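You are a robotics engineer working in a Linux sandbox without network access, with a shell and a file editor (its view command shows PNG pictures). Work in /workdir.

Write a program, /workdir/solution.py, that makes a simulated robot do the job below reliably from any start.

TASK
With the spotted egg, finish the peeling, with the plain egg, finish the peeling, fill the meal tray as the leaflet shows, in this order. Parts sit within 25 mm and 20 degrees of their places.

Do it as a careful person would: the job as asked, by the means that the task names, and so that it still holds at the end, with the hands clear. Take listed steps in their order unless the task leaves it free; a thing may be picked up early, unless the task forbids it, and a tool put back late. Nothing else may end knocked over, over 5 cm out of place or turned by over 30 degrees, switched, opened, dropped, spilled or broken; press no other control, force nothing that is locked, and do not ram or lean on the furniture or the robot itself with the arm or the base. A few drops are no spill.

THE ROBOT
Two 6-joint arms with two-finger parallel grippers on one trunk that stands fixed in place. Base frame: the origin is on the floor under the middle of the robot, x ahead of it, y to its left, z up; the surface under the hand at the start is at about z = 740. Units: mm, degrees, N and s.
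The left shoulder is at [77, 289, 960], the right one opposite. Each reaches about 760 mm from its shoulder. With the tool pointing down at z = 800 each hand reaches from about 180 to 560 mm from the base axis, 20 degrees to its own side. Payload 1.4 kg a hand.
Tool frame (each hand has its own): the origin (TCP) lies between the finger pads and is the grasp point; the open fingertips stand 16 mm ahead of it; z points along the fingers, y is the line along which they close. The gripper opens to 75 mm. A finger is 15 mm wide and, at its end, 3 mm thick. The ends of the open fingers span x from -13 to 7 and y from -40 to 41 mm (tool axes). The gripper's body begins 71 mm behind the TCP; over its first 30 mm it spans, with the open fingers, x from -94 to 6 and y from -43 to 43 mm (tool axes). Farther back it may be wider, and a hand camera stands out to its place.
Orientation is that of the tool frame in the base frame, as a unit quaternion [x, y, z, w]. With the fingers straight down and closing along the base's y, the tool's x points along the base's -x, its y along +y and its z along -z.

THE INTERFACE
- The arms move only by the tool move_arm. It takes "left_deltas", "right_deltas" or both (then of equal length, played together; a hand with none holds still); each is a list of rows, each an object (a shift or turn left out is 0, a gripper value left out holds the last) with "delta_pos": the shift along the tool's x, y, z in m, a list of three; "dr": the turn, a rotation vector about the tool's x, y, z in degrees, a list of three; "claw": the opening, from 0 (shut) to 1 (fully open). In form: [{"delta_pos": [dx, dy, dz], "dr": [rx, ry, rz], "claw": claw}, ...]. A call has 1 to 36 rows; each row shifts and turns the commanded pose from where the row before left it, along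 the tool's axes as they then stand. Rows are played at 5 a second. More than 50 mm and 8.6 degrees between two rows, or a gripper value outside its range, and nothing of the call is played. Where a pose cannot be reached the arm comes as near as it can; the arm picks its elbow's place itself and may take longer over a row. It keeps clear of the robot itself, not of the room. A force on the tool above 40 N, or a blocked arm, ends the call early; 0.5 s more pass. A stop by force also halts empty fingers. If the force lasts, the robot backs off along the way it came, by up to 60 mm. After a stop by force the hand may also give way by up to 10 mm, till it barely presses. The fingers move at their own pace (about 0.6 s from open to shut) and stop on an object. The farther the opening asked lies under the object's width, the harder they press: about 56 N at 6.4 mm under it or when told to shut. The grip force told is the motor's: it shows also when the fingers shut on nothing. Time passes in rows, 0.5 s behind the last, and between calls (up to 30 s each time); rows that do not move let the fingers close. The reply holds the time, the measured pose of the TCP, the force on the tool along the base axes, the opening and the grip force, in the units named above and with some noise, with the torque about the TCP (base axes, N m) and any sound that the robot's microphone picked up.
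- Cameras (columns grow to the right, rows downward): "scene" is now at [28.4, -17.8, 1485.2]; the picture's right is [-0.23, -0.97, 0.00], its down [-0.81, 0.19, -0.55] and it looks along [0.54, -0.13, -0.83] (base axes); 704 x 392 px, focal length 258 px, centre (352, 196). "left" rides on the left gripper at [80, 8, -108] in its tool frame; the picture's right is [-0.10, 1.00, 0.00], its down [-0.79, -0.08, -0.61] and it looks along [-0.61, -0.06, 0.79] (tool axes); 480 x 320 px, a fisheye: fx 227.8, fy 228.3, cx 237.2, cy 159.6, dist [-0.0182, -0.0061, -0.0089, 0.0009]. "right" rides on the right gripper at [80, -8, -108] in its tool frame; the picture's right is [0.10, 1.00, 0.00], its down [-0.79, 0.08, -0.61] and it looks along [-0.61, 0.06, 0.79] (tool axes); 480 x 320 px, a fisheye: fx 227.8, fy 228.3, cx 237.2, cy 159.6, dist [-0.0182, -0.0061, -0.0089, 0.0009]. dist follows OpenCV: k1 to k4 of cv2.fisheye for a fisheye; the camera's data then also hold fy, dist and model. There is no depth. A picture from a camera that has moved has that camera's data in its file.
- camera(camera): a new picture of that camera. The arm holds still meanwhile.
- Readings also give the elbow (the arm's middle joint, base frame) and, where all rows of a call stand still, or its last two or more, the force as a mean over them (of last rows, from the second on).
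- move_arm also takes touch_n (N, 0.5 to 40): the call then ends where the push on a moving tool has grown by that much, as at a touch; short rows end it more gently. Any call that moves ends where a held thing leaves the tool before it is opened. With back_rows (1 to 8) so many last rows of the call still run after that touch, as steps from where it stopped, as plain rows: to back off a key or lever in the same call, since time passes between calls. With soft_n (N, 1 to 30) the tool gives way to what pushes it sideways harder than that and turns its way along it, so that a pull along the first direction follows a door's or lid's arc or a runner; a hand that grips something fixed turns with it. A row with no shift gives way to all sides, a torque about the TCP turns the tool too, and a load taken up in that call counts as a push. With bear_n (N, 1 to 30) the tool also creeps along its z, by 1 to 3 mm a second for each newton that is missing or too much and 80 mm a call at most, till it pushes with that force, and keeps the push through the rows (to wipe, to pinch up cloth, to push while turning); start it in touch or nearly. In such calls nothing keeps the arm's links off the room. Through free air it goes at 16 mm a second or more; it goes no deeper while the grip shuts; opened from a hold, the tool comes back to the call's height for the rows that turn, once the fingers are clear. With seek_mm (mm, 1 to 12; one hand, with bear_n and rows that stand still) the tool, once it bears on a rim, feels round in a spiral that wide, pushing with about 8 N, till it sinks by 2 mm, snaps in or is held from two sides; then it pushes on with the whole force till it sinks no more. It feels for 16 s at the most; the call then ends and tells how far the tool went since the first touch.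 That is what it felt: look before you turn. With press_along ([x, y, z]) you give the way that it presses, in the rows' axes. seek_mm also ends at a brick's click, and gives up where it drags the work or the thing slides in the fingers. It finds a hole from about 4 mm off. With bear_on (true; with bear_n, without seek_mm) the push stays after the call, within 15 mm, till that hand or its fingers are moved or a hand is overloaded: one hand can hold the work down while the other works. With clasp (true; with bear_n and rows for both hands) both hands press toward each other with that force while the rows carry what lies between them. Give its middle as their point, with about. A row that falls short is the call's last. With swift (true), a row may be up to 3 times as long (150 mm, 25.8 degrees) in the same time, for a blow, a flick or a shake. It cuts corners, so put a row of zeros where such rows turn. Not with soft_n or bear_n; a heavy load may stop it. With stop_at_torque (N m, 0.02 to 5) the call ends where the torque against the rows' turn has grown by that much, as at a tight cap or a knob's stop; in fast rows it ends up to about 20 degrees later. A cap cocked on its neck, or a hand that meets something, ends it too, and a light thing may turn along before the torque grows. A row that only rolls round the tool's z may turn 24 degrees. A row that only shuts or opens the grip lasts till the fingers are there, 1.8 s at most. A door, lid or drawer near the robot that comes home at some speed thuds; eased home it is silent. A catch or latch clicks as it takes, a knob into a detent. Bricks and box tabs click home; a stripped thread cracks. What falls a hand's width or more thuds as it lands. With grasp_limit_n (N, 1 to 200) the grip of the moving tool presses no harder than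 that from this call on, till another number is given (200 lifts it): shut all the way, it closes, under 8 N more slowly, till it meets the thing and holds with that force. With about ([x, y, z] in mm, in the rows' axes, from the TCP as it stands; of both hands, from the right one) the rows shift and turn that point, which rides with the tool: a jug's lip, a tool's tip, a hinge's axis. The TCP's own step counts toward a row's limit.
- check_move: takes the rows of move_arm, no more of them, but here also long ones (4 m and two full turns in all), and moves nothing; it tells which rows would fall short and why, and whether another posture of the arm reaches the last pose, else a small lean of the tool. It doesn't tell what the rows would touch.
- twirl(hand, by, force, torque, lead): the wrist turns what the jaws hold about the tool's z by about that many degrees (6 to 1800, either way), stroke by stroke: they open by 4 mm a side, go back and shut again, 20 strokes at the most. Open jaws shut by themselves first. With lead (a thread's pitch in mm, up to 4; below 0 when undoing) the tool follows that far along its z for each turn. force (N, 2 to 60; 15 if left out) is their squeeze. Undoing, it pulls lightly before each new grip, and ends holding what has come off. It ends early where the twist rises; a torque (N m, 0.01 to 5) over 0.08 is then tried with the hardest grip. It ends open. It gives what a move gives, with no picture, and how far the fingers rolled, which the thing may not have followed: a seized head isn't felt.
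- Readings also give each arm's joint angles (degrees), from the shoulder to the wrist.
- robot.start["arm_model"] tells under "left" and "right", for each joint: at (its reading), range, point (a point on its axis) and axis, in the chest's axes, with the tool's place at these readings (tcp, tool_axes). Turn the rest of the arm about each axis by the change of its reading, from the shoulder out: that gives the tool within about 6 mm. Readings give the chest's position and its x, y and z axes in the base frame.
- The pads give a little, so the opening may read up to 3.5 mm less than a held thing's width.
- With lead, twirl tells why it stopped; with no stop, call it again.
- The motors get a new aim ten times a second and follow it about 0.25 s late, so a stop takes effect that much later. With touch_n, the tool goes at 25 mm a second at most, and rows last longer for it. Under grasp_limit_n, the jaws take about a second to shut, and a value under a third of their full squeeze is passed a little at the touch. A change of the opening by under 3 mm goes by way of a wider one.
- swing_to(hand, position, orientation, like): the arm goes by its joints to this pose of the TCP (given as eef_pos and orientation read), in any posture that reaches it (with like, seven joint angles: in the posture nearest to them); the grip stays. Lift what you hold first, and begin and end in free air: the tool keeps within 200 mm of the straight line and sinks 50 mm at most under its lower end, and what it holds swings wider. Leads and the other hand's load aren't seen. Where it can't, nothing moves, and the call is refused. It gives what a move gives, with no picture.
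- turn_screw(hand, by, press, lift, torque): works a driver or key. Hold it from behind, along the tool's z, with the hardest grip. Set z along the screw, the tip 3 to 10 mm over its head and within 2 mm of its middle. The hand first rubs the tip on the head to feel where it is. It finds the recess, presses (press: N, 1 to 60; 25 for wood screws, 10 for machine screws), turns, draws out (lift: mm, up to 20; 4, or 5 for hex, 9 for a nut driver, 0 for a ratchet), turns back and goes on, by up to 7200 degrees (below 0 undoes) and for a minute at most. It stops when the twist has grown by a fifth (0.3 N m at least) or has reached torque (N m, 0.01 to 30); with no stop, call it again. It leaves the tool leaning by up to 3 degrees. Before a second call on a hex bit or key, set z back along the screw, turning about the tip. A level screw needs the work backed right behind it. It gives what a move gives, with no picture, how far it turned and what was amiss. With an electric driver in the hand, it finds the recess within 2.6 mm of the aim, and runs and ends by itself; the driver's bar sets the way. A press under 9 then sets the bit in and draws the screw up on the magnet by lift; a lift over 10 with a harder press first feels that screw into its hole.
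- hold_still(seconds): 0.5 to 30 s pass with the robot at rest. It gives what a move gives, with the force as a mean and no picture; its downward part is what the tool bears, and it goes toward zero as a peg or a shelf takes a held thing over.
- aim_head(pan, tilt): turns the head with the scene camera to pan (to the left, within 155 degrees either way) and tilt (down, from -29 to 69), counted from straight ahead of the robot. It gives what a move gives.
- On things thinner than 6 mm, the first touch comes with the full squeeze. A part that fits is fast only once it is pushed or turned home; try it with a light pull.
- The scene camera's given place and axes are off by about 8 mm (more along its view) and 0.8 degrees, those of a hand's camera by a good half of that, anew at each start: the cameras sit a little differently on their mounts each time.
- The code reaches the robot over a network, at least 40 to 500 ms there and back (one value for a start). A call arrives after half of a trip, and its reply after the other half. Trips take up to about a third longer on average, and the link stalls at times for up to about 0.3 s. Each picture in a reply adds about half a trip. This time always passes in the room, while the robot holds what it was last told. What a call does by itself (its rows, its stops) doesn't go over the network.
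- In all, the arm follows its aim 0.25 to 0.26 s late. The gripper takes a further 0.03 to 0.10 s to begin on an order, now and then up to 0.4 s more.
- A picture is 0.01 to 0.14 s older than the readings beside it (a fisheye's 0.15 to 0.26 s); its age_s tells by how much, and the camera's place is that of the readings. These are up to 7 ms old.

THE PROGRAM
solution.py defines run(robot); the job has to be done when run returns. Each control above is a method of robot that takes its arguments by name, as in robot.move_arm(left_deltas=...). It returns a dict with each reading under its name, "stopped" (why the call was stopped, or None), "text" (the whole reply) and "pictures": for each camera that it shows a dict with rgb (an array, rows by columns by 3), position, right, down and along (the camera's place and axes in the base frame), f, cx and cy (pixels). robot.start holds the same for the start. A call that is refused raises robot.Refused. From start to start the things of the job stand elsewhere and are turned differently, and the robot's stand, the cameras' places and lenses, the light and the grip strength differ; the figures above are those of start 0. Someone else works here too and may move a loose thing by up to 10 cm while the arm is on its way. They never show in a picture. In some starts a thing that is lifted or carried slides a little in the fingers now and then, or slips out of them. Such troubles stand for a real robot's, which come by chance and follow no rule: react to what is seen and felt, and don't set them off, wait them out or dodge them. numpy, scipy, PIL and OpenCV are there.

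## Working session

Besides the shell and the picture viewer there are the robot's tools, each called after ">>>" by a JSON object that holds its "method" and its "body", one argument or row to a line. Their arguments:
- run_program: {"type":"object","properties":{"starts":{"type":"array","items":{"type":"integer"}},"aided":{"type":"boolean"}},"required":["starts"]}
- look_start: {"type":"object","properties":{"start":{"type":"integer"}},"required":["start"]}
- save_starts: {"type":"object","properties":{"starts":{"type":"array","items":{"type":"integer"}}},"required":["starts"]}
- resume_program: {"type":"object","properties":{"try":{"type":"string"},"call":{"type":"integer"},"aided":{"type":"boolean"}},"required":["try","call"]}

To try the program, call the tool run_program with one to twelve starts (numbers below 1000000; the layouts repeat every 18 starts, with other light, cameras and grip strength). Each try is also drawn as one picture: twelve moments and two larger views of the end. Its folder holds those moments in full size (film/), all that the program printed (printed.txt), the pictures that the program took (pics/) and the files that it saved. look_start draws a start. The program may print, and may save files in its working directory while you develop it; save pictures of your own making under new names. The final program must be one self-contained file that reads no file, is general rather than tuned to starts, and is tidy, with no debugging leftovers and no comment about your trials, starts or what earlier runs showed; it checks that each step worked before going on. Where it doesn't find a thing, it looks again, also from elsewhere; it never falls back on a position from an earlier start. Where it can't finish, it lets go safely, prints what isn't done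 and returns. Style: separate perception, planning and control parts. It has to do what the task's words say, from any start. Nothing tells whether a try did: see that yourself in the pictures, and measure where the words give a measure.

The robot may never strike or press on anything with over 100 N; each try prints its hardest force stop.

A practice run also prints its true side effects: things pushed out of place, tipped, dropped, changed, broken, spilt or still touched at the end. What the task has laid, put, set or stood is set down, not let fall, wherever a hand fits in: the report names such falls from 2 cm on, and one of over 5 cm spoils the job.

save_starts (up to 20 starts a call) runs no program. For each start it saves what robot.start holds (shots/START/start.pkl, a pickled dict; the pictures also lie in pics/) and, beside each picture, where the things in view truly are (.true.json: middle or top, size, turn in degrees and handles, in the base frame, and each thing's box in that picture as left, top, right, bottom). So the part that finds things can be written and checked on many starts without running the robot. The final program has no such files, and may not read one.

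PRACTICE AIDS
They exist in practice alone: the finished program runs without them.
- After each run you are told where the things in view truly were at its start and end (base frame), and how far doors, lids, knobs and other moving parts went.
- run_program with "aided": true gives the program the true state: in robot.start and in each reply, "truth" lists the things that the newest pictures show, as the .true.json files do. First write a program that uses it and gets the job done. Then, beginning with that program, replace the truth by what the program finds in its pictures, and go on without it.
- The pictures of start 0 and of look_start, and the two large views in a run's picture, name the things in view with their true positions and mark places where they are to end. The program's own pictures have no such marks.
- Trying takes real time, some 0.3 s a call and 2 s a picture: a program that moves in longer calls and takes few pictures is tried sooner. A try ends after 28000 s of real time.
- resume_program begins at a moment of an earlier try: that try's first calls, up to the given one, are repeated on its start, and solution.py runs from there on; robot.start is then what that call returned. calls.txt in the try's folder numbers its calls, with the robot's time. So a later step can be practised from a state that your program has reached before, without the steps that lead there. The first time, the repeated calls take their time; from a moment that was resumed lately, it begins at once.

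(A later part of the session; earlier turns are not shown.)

View /workdir/tmp/a.png

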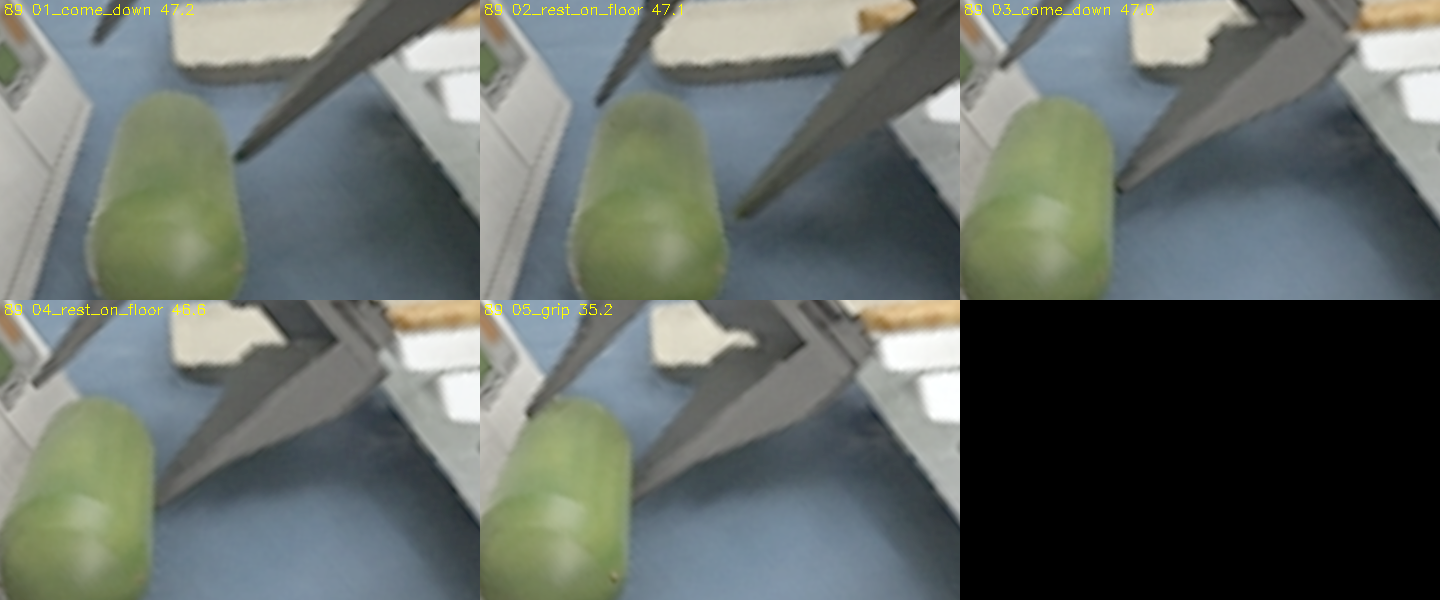

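```bash
cd /workdir; wc -l src/*.py; cat src/e_job.py
```

```text
   362 src/a_geometry.py
   754 src/b_perception.py
   637 src/c_planning.py
   234 src/d_control.py
   487 src/e_job.py
  2474 total

# ======================================================================
# The job
# ======================================================================

HEAD_AIMS = ((-5, 56), (-25, 50), (15, 50), (-5, 66))
LAST_LOOK = 28.0            # height above a grasp from which the hand aims for the last time
CARRY_HEIGHT = 44.0
RUB_FORCE, EGG_FORCE, FIRM_FORCE, SCOUR_FORCE, FAR_FORCE = 2, 8, 15, 20, 30
SCOUR_DEPTHS = (19, 25)     # how far the command lies below the floor for a first and a second try
DRAW_DEPTH, SCOOP_DEPTH = 20, 20
REMOTE = 705.0              # from this distance on, a thing that escapes the fingers may end out of reach
SHELL_AREA = 450.0          # the least that shows of a loose piece, in mm²
SHELL_THICKNESS = 1.7       # what a piece adds to the opening once it is loose under a pad


class Job:
    def __init__(self, robot):
        self.robot = robot
        self.table = Table()
        self.arms = [Arm(robot, hand) for hand in SIDE]
        self.active = self.arms[0]      # the arm that moved last
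        self.held = None                # the thing in its hand
        self.hold = None                # the pose of that thing in the tool's frame
        self.held_width = 0.0
        self.setback = None             # the setback that is still to be recovered from
        self.shown = []                 # the things that the last look showed

    # ------------------------------------------------------------ moving about

    def travel(self, arm, goal, opening=FULL_OPENING):
        """Take an arm over the things to a pose, with the other arm out of the way."""
        for other in self.arms:
            if other is not arm:
                self.park(other)
        self.fly(arm, goal, opening)

    def fly(self, arm, goal, opening=FULL_OPENING):
        self.active = arm
        if self.held is None:
            arm.trim = np.zeros(6)
            arm.follow(plan_path(self.table, arm, goal, opening), opening)
        else:
            arm.trim = np.r_[3 * Z, 0, 0, 0]
            arm.follow(plan_path(self.table, arm, goal, arm.opening, self.held))
            self.track(arm)

    def is_parked(self, arm):
        return norm(at(arm.pose) - at(parking(arm.hand))) < 40

    def park(self, *arms):
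        for arm in arms:
            if not self.is_parked(arm):
                self.fly(arm, parking(arm.hand))

    def track(self, arm):
        """Let the held thing's pose follow the hand."""
        if self.held is not None:
            self.held.pose = arm.pose @ self.hold

    def is_holding(self, arm):
        return self.held is not None and arm.opening > self.held_width - 14

    # ------------------------------------------------------------ looking

    def wide_views(self):
        """Views of the whole table: the scene camera's with several aims, then those of the hands."""
        for pan, tilt in HEAD_AIMS:
            self.park(*self.arms)
            self.robot.aim_head(pan=pan, tilt=tilt)
            picture = self.robot.camera(camera='scene')['pictures']['scene']
            yield View(picture, camera_pose(picture))
        for arm in self.arms:
            for tool in lookouts(arm.hand):
                self.travel(arm, tool)
                yield arm.look()

    def find_all(self):
        """Look over the table, from one place after another, until everything has been seen."""
        table = self.table
        for view in self.wide_views():
            survey(view, table, [thing for thing in table.everything if thing.pose is None])
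            if table.things == table.everything:
                return

    def look(self, arm, *wanted):
        """Look with a hand's camera, and correct the arm and the things near it. The wanted things must show."""
        view, tool = arm.look(), arm.pose
        if self.held is not None:
            if not self.is_holding(arm):
                raise Setback(f'the {self.held.name} has slipped out')
            self.track(arm)
            pose = fit_held(view, self.held, tool)
            if pose is not None:
                self.held.pose, self.hold = pose, inverse(tool) @ pose
            hide_food(view, self.held)
        self.shown, error = inspect(view, self.table, tool, (4, 2) if arm.gaugings else (8, 3), wanted, self.held)
        arm.correct(error, any(thing.kind in HOLLOWS for thing in self.shown))
        self.track(arm)
        for thing in wanted:
            if thing not in self.shown:
                raise Lost(thing)
        return view.moved(arm.pose @ inverse(tool))

    def overlook(self, thing, *more):
        """A view from above that shows a thing, and maybe more."""
        require(thing, *more)
        move = cheapest(self.arms, lambda arm, bound: viewpoint(arm, thing, bound))
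        if move is None:
            raise Stuck(thing)
        self.travel(move.arm, move.place)
        return self.look(move.arm, thing, *more)

    def examine(self, *things):
        """Like overlook, from other sides if need be; None if no view shows the things."""
        views = []
        return views[0] if self.persist(lambda: views.append(self.overlook(*things)), lambda: views, 4) else None

    def seek(self, thing):
        """Look for a lost thing where it last was, then wherever a wide view shows one like it."""
        def is_there():
            with suppress(Setback):
                self.overlook(thing)
                return True

        last, ruled_out = thing.pose, []
        if is_there():
            return
        for view in self.wide_views():
            if not survey(view, self.table, [thing], ruled_out):
                continue
            if thing.pose is last or is_there():
                return
            ruled_out.append(at(thing.pose))
            if last is None:
                thing.pose = None
            else:
                note_pose(self.table, thing, last)
                last = thing.pose

    # ------------------------------------------------------------ gripping

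    def approach(self, thing, move, plan, above=raised, opening=FULL_OPENING):
        """Bring the hand over a thing, and return the move as `plan(arm, bound)` renews it after each look."""
        arm = move.arm
        for looks in range(6):
            self.travel(arm, above(move.grasp.tool), opening)
            self.look(arm, thing)
            move = plan(arm, np.inf)
            if move is None:
                raise Setback(f'no way to get at the {thing.name}')
            if is_close(arm.pose, above(move.grasp.tool), looks):
                return move
        raise Setback(f'the hand did not come to rest over the {thing.name}')

    def reach_for(self, thing, move, plan):
        """Bring the open fingers just above a thing, and aim them for the last time."""
        move = self.approach(thing, move, plan)
        grasp, before = move.grasp, thing.pose
        move.arm.come_over(grasp.tool, LAST_LOOK, raised, grasp.width + 2 * grasp.gap)
        self.look(move.arm, thing)
        if norm(at(thing.pose) - at(before)) > 12:
            raise Setback(f'the {thing.name} has moved')
        grasp.tool = shift(at(thing.pose) - at(before)) @ grasp.tool
        return move

    def pick_up(self, thing, grasps_of, places_for, force):
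        """Take a thing with a grasp that suits one of the places that `places_for(arm, fine)` gives;
        returns the move, or None if no arm has one."""
        def plan(arm, bound):
            return plan_move(self.table, arm, thing, grasps_of(thing), places_for(arm, False), bound)

        move = cheapest(self.arms, plan)
        if move is None:
            return None
        move = self.reach_for(thing, move, plan)
        arm, grasp = move.arm, move.grasp
        arm.come_down(grasp.tool)
        if is_scoop(grasp.tool):
            arm.settle(grasp.tool, 2.0, (1, 1, 0))
            arm.rest_on_floor(grasp.tool, SCOOP_DEPTH)
        else:
            arm.settle(grasp.tool, 2.0)
        arm.grip(force)
        if not -9 < arm.opening - grasp.width < 7:
            raise Missed(thing)
        self.held, self.hold, self.held_width = thing, gripped(thing, arm.pose), arm.opening
        self.lift(arm)
        return move

    def lift(self, arm):
        arm.go(lifted(arm.pose, CARRY_HEIGHT), 10)
        self.track(arm)

    def placing(self, arm, places_for):
        """The tool's pose for the best of the places that the held thing can be brought to."""
        grasp = Grasps(arm.pose[None], np.array([arm.opening + 1]), np.array([RELEASE_GAP]), np.zeros(1))
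        move = best_place(self.table, arm, self.held, grasp, places_for(arm, True))
        if move is None:
            raise Setback(f'no room to set the {self.held.name} down')
        return move.place

    def carry(self, arm, place, places_for, *vessel):
        """Carry the held thing over a place, renewing that after each look; returns the place."""
        for looks in range(5):
            self.travel(arm, lifted(place, CARRY_HEIGHT))
            self.look(arm, *vessel)
            place = self.placing(arm, places_for)
            if is_close(arm.pose, lifted(place, CARRY_HEIGHT), looks):
                break
        return place

    def lay_down(self, arm, place, places_for, *vessel):
        """Set the held thing down at the best of the places, and see where it has come to rest."""
        thing = self.held
        place = self.carry(arm, place, places_for, *vessel)
        arm.come_over(place, LAST_LOOK, lifted)
        arm.take_up_slack()
        arm.go(lifted(place, -2), 9)
        self.let_go(arm, release_opening(self.table, thing, arm.pose, arm.opening + 1.5))
        self.look(arm, thing)

    def let_go(self, arm, opening):
        """Open the fingers as far as there is room, lift the hand if it is among the things, and open it fully."""
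        self.track(arm)
        if self.held is not None:
            note_pose(self.table, self.held, self.held.pose)
            self.held = None
        for egg in self.table.eggs:
            egg.certainty = 0.0
        arm.set_fingers(opening)
        if at(arm.pose)[2] < TABLE_Z + 75:
            arm.go(raised(arm.pose, HOVER + 5), 15)
        arm.set_fingers(FULL_OPENING, 2)

    def transfer(self, thing, places_for, *vessel, far=False):
        """Move a thing to one of the places; False if no arm can."""
        force = EGG_FORCE if thing.kind is EGG else FAR_FORCE if far and thing.kind.period else FIRM_FORCE
        move = self.pick_up(thing, lambda thing: grasps_for(thing, far), places_for, force)
        if move is not None:
            self.lay_down(move.arm, move.place, places_for, *vessel)
        return move is not None

    def draw_nearer(self, thing):
        """Draw a thing that is too far to grip a little nearer, with the fingers laid on top of it; False if no arm can."""
        def plan(arm, bound):
            return plan_draw(self.table, arm, thing, bound)

        move = cheapest(self.arms, plan)
        if move is None:
            return False
        move = self.approach(thing, move, plan, lifted, 0.0)
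        move.arm.draw(move.grasp.tool, move.place, DRAW_DEPTH)
        self.look(move.arm, thing)
        return True

    # ------------------------------------------------------------ setbacks

    def set_aside(self, arm):
        """Set the held thing down at the nearest free place."""
        self.track(arm)
        if at(self.held.pose)[2] < TABLE_Z + CARRY_HEIGHT:
            self.lift(arm)
        places = spare_places(self.table, self.held)
        self.lay_down(arm, self.placing(arm, lambda arm, fine: places), lambda arm, fine: places)

    def recover(self):
        """After a setback: set down what is held, lift the hand clear, and find what was lost."""
        arm, thing = self.active, self.held
        arm.shunned.append(arm.pose)
        arm.wait_for_fingers()
        if self.is_holding(arm):
            self.set_aside(arm)
        else:
            self.let_go(arm, arm.opening + 10)
            if thing is not None:
                self.look(arm, thing)
        if isinstance(self.setback, Lost):
            self.seek(self.setback.thing)
            for food in self.table.contents(self.setback.thing):
                if food not in self.shown:
                    self.seek(food)
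        self.setback = None

    def persist(self, step, done, tries):
        """Repeat a step until it is done, with a recovery after each setback."""
        for arm in self.arms:
            arm.shunned = []
        while tries > 0:
            try:
                if self.setback is not None:
                    self.recover()
                if not done():
                    step()
                if done():
                    return True
                tries -= 1
            except Setback as setback:
                print('Setback:', setback)
                self.setback = setback
                tries -= setback.tries_used
        return False

    # ------------------------------------------------------------ peeling

    def scour_egg(self, egg, piece, work):
        """Take an egg up and rub a piece of its shell off on the floor of the dish, until that is seen to lie there."""
        table = self.table

        def scouring(arm, fine):
            return scouring_places(table, arm, egg, piece)

        def resting(arm, fine):
            return resting_places(table, arm, egg)

        move = self.pick_up(egg, side_grasps, scouring, SCOUR_FORCE)
        if move is None:
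            return self.turn_egg(egg)
        arm = move.arm
        spot = self.carry(arm, move.place, scouring, table.dish) @ self.hold
        hover, before = arm.pose, litter_at(table, at(spot)[None], 36)

        def came_off():
            return litter_at(table, at(spot)[None], 36) > before + SHELL_AREA

        for depth in SCOUR_DEPTHS:
            place = spot @ inverse(self.hold)
            arm.come_over(place, LAST_LOOK, lifted)
            arm.scour(place, depth, SCOUR_SWAY + 5)
            work[piece] -= 0.3 if piece == UNDERSIDE else 0.2
            arm.go(hover, 12)
            self.look(arm)
            if came_off():
                work[piece] = 0
                break
        self.lay_down(arm, self.placing(arm, resting), resting, table.dish)
        if came_off():
            work[piece] = 0

    def turn_egg(self, egg):
        """Lay an egg that can't be worked on where it is at a better place in the dish."""
        if not (self.transfer(egg, lambda arm, fine: resting_places(self.table, arm, egg), self.table.dish)
                or self.bring_nearer(egg)):
            raise Stuck(egg)

    def rub_flanks(self, egg, work):
        """Slide the lightly shut fingers down an egg's flanks, until both pieces are felt to come loose and part them."""
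        def plan(arm, bound):
            return plan_rub(self.table, arm, egg, bound)

        move = cheapest(self.arms, plan) if self.table.dish.covers(at(egg.pose)) else None
        if move is None:
            return self.turn_egg(egg)
        move = self.reach_for(egg, move, plan)
        arm, top = move.arm, raised(move.grasp.tool, RUB_TO - RUB_FROM - 1)
        arm.come_down(top)
        for _ in range(3):
            arm.settle(top, 2.0)
            arm.grip(RUB_FORCE)
            if not -6 < arm.opening - move.grasp.width < 7:
                raise Missed(egg)
            parted = arm.opening + 1.6 * SHELL_THICKNESS
            work[FLANKS] -= arm.stroke_down(RUB_TO - RUB_FROM, lambda: arm.opening > parted) / 25
            if arm.opening > parted:
                work[FLANKS] = 0
            if work[FLANKS] <= 0:
                break
            arm.set_fingers(arm.opening + 8)
            arm.go(top, 8)
        self.let_go(arm, release_opening(self.table, egg, arm.pose, arm.opening + 1.5))
        self.look(arm, egg)

    def peel(self, egg):
        """Take the shell off an egg. A piece is done with once it was seen or felt to come loose,
        or has been rubbed several times as far as a piece needs."""
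        work = dict.fromkeys((UNDERSIDE, CAP, FLANKS), 1.0)

        def step():
            require(self.table.dish, egg)
            piece = next(piece for piece in work if work[piece] > 0)
            if piece == FLANKS:
                self.rub_flanks(egg, work)
            else:
                self.scour_egg(egg, piece, work)

        egg.peeled = self.persist(step, lambda: max(work.values()) <= 0, 24)
        return egg.peeled

    # ------------------------------------------------------------ filling the tray

    def bring_nearer(self, thing):
        """Carry a thing that is hard to get at to a handier spot, or draw it there; False if no arm can."""
        if thing not in self.shown:
            self.overlook(thing)
            return True
        distance = distance_out(thing)
        if distance > REMOTE and not is_behind_wall(self.table, thing):
            if self.draw_nearer(thing) and distance_out(thing) < distance - 4:
                return True
        nearer = nearer_places(self.table, thing)
        return self.transfer(thing, lambda arm, fine: nearer, far=True) or self.draw_nearer(thing)

    def serve(self, food):
        """Take a food to its place, by way of other spots if no arm can do it in one move."""
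        table = self.table

        def places(arm, fine):
            return places_near(table, food, meal_place(table, food), arm.hand, fine)

        def step():
            require(table.tray, food)
            if self.transfer(food, places, table.tray):
                return
            relay = relay_places(table, self.arms, food, meal_place(table, food))
            if relay is None:
                raise Stuck(table.tray)
            if not (self.transfer(food, lambda arm, fine: relay) or self.bring_nearer(food)):
                raise Stuck(food)

        self.persist(step, lambda: is_served(table, food, 17, 15), 20)

    def confirm(self, food):
        """Whether a food lies well within the bounds of its place, by a look from above and, in doubt, from a second side."""
        table = self.table

        def step():
            self.overlook(food, table.tray)
            self.active.shunned.append(self.active.pose)

        if is_served(table, food, 60, 90):
            self.persist(step, lambda: food in self.shown and is_served(table, food, 15, 12), 2)
        return is_served(table, food, 19, 15)

    def fill_tray(self):
        table = self.table
        view = self.examine(table.tray)
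        if view is None:
            return
        table.tray.pose = tray_direction(view, table.tray.pose)
        nearer_roll_first(table)
        astray = table.foods
        for _ in range(3):
            for food in astray:
                self.serve(food)
            self.shown = []
            astray = [food for food in table.foods if not self.confirm(food)]
            if not astray:
                return

    # ------------------------------------------------------------ from start to end

    def work(self):
        table = self.table
        self.persist(self.find_all, lambda: table.things == table.everything, 1)
        self.examine(table.dish, *table.eggs)
        if all(self.peel(egg) for egg in table.eggs):
            self.fill_tray()

    def withdraw(self):
        """Leave both hands empty and clear of the table."""
        def clear():
            return self.held is None and all(map(self.is_parked, self.arms))

        def lower_and_open():
            arm = self.active
            if self.held is not None:
                self.track(arm)
                arm.go(shift(self.table.at_rest(self.held.kind, at(self.held.pose)) - at(self.held.pose)) @ arm.pose, 6)
            self.let_go(arm, arm.opening + 10)

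        for _ in range(3):
            if self.persist(lambda: self.park(*self.arms), clear, 3):
                return
            self.setback = None
            self.persist(lower_and_open, lambda: self.held is None, 1)

    def report(self):
        undone = [f'the {egg.name} is not peeled' for egg in self.table.eggs if not egg.peeled]
        undone += [f'the {food.name} is not in its place' for food in self.table.foods if not is_served(self.table, food, 25, 20)]
        print('Not done: ' + '; '.join(undone) + '.' if undone else 'Both eggs are peeled and the tray is filled.')


def run(robot):
    job = Job(robot)
    job.work()
    job.withdraw()
    job.report()
```

```bash
cd /workdir; cat src/d_control.py
```

```text
# ======================================================================
# Control
# ======================================================================

OUTWARD_DRIFT = 0.35                                    # of the hand, for each mm that its command lies below it
GAUGE_DOUBT = np.array([2.2, 0.8, 0.8])                 # of a measured height and tilt
JOINT_DOUBT = np.array([4.0, 0.5, 1.0, 1.5, 0.7, 2.0])  # of the arm's height and of the joints' readings


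class Setback(Exception):
    """A step did not go as planned; the job looks again and retries."""
    tries_used = 1


class Lost(Setback):
    """A thing is not where it was thought to be."""
    reason = 'is not where it was expected'

    def __init__(self, thing):
        super().__init__(f'the {thing.name} {self.reason}')
        self.thing = thing


class Missed(Lost):
    """The closing fingers did not find a thing, and may have pushed it."""
    reason = 'was not between the fingers'


class Stuck(Lost):
    """No move can be planned with a thing where it is thought to be; another look seldom helps."""
    reason = 'leaves no way to go on'
    tries_used = 7


def require(*things):
    for thing in things:
        if thing.pose is None:
            raise Lost(thing)


class Arm:
    """One arm with its gripper and camera. Its poses are true ones: the readings with their errors added."""

    def __init__(self, robot, hand):
        self.robot, self.hand = robot, hand
        self.gaugings = []              # errors in height and tilt measured on vessels, each with its joint slopes
        self.joint_errors = np.zeros(6)
        self.unexplained = np.zeros(3)  # what those leave of the error that was measured last
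        self.mounts = []                # measured errors of the camera's place on the hand
        self.shunned = []               # poses at which the present step met a setback
        self.tint = TABLE_TINT
        self._take(robot.start)
        self.command = self.measured_at = self.reading
        self.trim = np.zeros(6)         # what the command must be ahead of the pose, for sag and friction

    def _take(self, reply):
        self.reading = shift(reply[self.hand + '_eef_pos'])
        self.reading[:3, :3] = Rotation.from_quat(reply[self.hand + '_orientation']).as_matrix()
        self.opening = reply[self.hand + '_opening']

    def bias(self, tools):
        """The step from tool poses as they are read to the true ones."""
        away = norm(at(tools) - at(self.measured_at)) + 5 * angle_between(tools, self.measured_at)
        error = joint_slopes(self.hand, tools) @ self.joint_errors + np.multiply.outer(ramp(away, 700, 80), self.unexplained)
        return error @ np.eye(6)[2:5]

    def correct(self, step, gauged):
        """Take note of a measured error of the tool's pose; one `gauged` on a vessel also tells of the joints."""
        slopes, error = joint_slopes(self.hand, self.reading), step_between(self.reading, nudged(self.pose, step))[2:5]
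        if gauged:
            self.gaugings.append(np.c_[slopes, error] / GAUGE_DOUBT[:, None])
            rows = np.vstack([*self.gaugings, np.c_[np.diag(1 / JOINT_DOUBT), np.zeros(6)]])
            self.joint_errors = np.linalg.lstsq(rows[:, :-1], rows[:, -1], rcond=None)[0]
        self.unexplained, self.measured_at = error - slopes @ self.joint_errors, self.reading

    @property
    def pose(self):
        return nudged(self.reading, self.bias(self.reading))

    @property
    def aim(self):
        """The pose that the arm was last told to take."""
        untrimmed = nudged(self.command, -self.trim)
        return nudged(untrimmed, self.bias(untrimmed))

    def as_read(self, tools):
        return nudged(tools, -self.bias(nudged(tools, -self.bias(tools))))

    def reach_margin(self, tools, *changes):
        """The least margin of tool poses, and of those that the changes make of them."""
        tools = nudged(tools, -self.bias(tools))
        return np.min([reach_margin(self.hand, poses) for poses in (tools, *(change(tools) for change in changes))], 0)

    def _within_reach(self, commands):
        inward = unit((arm_base(self.hand) - at(commands)) * [1, 1, 0])
        for _ in range(25):
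            commands = shift(inward * (joints(self.hand, commands)[1] < 0.3)[:, None]) @ commands
        return commands

    def _play(self, commands, opening=None, **options):
        """Send a row for each commanded pose."""
        rows, before = [], self.command
        for command in commands:
            step = step_between(np.eye(4), inverse(before) @ command)
            count = int(max(norm(step[:3]) / 49, norm(step[3:]) / 8.4)) + 1
            for pose in nudged(np.eye(4), np.outer(np.arange(count), step / count)):
                rows.append({'delta_pos': (pose[:3, :3].T @ step[:3] / count / 1000).tolist(), 'dr': (step[3:] / count).tolist()})
            before = command
        if opening is not None:
            rows[0]['claw'] = float(np.clip(opening / FULL_OPENING, 0, 1))
        for first in range(0, len(rows), 36):
            try:
                reply = self.robot.move_arm(**{self.hand + '_deltas': rows[first:first + 36]}, **options)
            except self.robot.Refused as refusal:
                raise Setback(f'a move of the {self.hand} arm was refused: {refusal}') from refusal
            self._take(reply)
            if reply['stopped'] or 'out of reach' in reply['text']:
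                self.command, self.trim = self.reading, np.zeros(6)
                raise Setback(f"the {self.hand} arm stopped: {reply['stopped'] or 'out of reach'}")
        self.command = commands[-1]

    def follow(self, path, opening=None):
        self._play(self._within_reach(nudged(self.as_read(path), self.trim)), opening)

    def take_up_slack(self):
        """Carry the present lag of the arm over to the moves that follow."""
        self.trim = step_between(self.reading, self.command)

    def go(self, goal, pace, opening=None):
        """Go straight to a pose."""
        self.follow(straight(self.aim, goal, pace), opening)

    def settle(self, goal, tolerance=1.3, axes=(1, 1, 1)):
        """Correct the command until the tool is at a pose, along the given base axes."""
        for _ in range(3):
            miss = step_between(self.pose, goal) * np.r_[axes, 1, 1, 1]
            if norm(miss[:3]) < tolerance:
                return
            self.trim = (self.trim + 0.9 * miss).clip([-14] * 3 + [-4] * 3, [14] * 3 + [4] * 3)
            self.go(goal, 8)

    def come_over(self, goal, height, above, opening=None):
        """Come to rest exactly at above(goal, height), from somewhat higher up."""
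        self.take_up_slack()
        now = at(self.pose)[2] - at(goal)[2]
        if norm(at(above(goal, now)) - at(self.pose)) > 3 or angle_between(self.pose, goal) > 3:
            self.go(above(goal, max(now, height)), 15, opening)
        self.go(above(goal, height), 15, opening)
        self.settle(above(goal, height), 2.0, (1, 1, 0))

    def come_down(self, goal):
        """Bring the open hand down on a pose from just above it."""
        self.take_up_slack()
        start = raised(goal, at(self.pose)[2] - at(goal)[2])
        if norm(at(start) - at(self.pose)) > 1.5:
            self.go(start, 8)
            self.settle(start, 1.5, (1, 1, 0))
        self.go(goal, 9)

    def set_fingers(self, opening, rows=3):
        self._play([self.command] * rows, opening)

    def grip(self, force):
        self._play([self.command] * 2, 0, grasp_limit_n=force)
        self.wait_for_fingers()

    def wait_for_fingers(self):
        for _ in range(5):
            before = self.opening
            self._play([self.command] * 2)
            if abs(self.opening - before) < 0.6:
                return

    def _pressing(self, pose, depth):
        """The aim with which the tool presses straight down at a pose. The soft joints
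        give way outward under a load, so that aim lies inward as well as below."""
        inward = unit((arm_base(self.hand) - at(pose)) * [1, 1, 0])
        return shift(depth * (OUTWARD_DRIFT * inward - Z)) @ pose

    def stroke_down(self, length, enough):
        """Push the hand down step by step, for a length or until `enough()`; returns how far it went."""
        start, gone, depth = self.pose, 0.0, 5.0
        while gone < length and depth < 36 and not enough():
            depth += 4
            self.go(self._pressing(lifted(start, -gone), depth), 6)
            gone, depth = at(start)[2] - at(self.pose)[2], depth + gone - (at(start)[2] - at(self.pose)[2])
        self.go(self.pose, 12)
        return gone

    def rest_on_floor(self, pose, depth):
        """Lower the hand at a pose until it stays behind a command that lies a depth below it."""
        for _ in range(3):
            height = at(self.pose)[2]
            self.go(lifted(pose, height - at(pose)[2] - depth), 8)
            if at(self.pose)[2] > height - depth / 3:
                return

    def scour(self, pose, depth, sway):
        """Press what is held on the floor at a pose, and draw it to and fro along the closing line."""
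        self.take_up_slack()
        pressed, across = self._pressing(pose, depth), sway * unit(pose[:3, 1] * [1, 1, 0])
        for side in (0, 1, -1, 1, -1, 0):
            self.go(shift(side * across) @ pressed, 12)
        self.go(pose, 12)

    def draw(self, start, end, depth):
        """Press the fingers on something at one pose, draw them to another and lift them."""
        self.take_up_slack()
        self.go(lifted(start, 12), 12)
        self.settle(lifted(start, 12), 2.0)
        self.take_up_slack()
        self.go(self._pressing(start, depth), 8)
        self.go(self._pressing(end, depth), 7)
        self.go(lifted(self.pose), 15)

    def look(self):
        """A view of the hand's camera once it is steady, with the hand itself marked as hidden."""
        for _ in range(4):
            before = self.reading
            self._play([self.command])
            if norm(step_between(before, self.reading) * [1, 1, 1, 3, 3, 3]) < 2.5:
                break
        picture = self.robot.camera(camera=self.hand)['pictures'][self.hand]
        view = View(picture, camera_pose(picture), self.tint)
        self.tint = view.tint
        mount = inverse(self.reading) @ view.pose
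        if len(self.mounts) < 5 and self.opening > FULL_OPENING - 1.5:
            error = mount_error(view, self.reading)
            if error is not None:
                self.mounts.append(step_between(mount, inverse(self.reading) @ nudged(view.pose, error)))
        view.pose = self.pose @ nudged(mount, np.median(self.mounts or [np.zeros(6)], 0))
        hide_hand(view, self.pose, self.opening)
        return view
```

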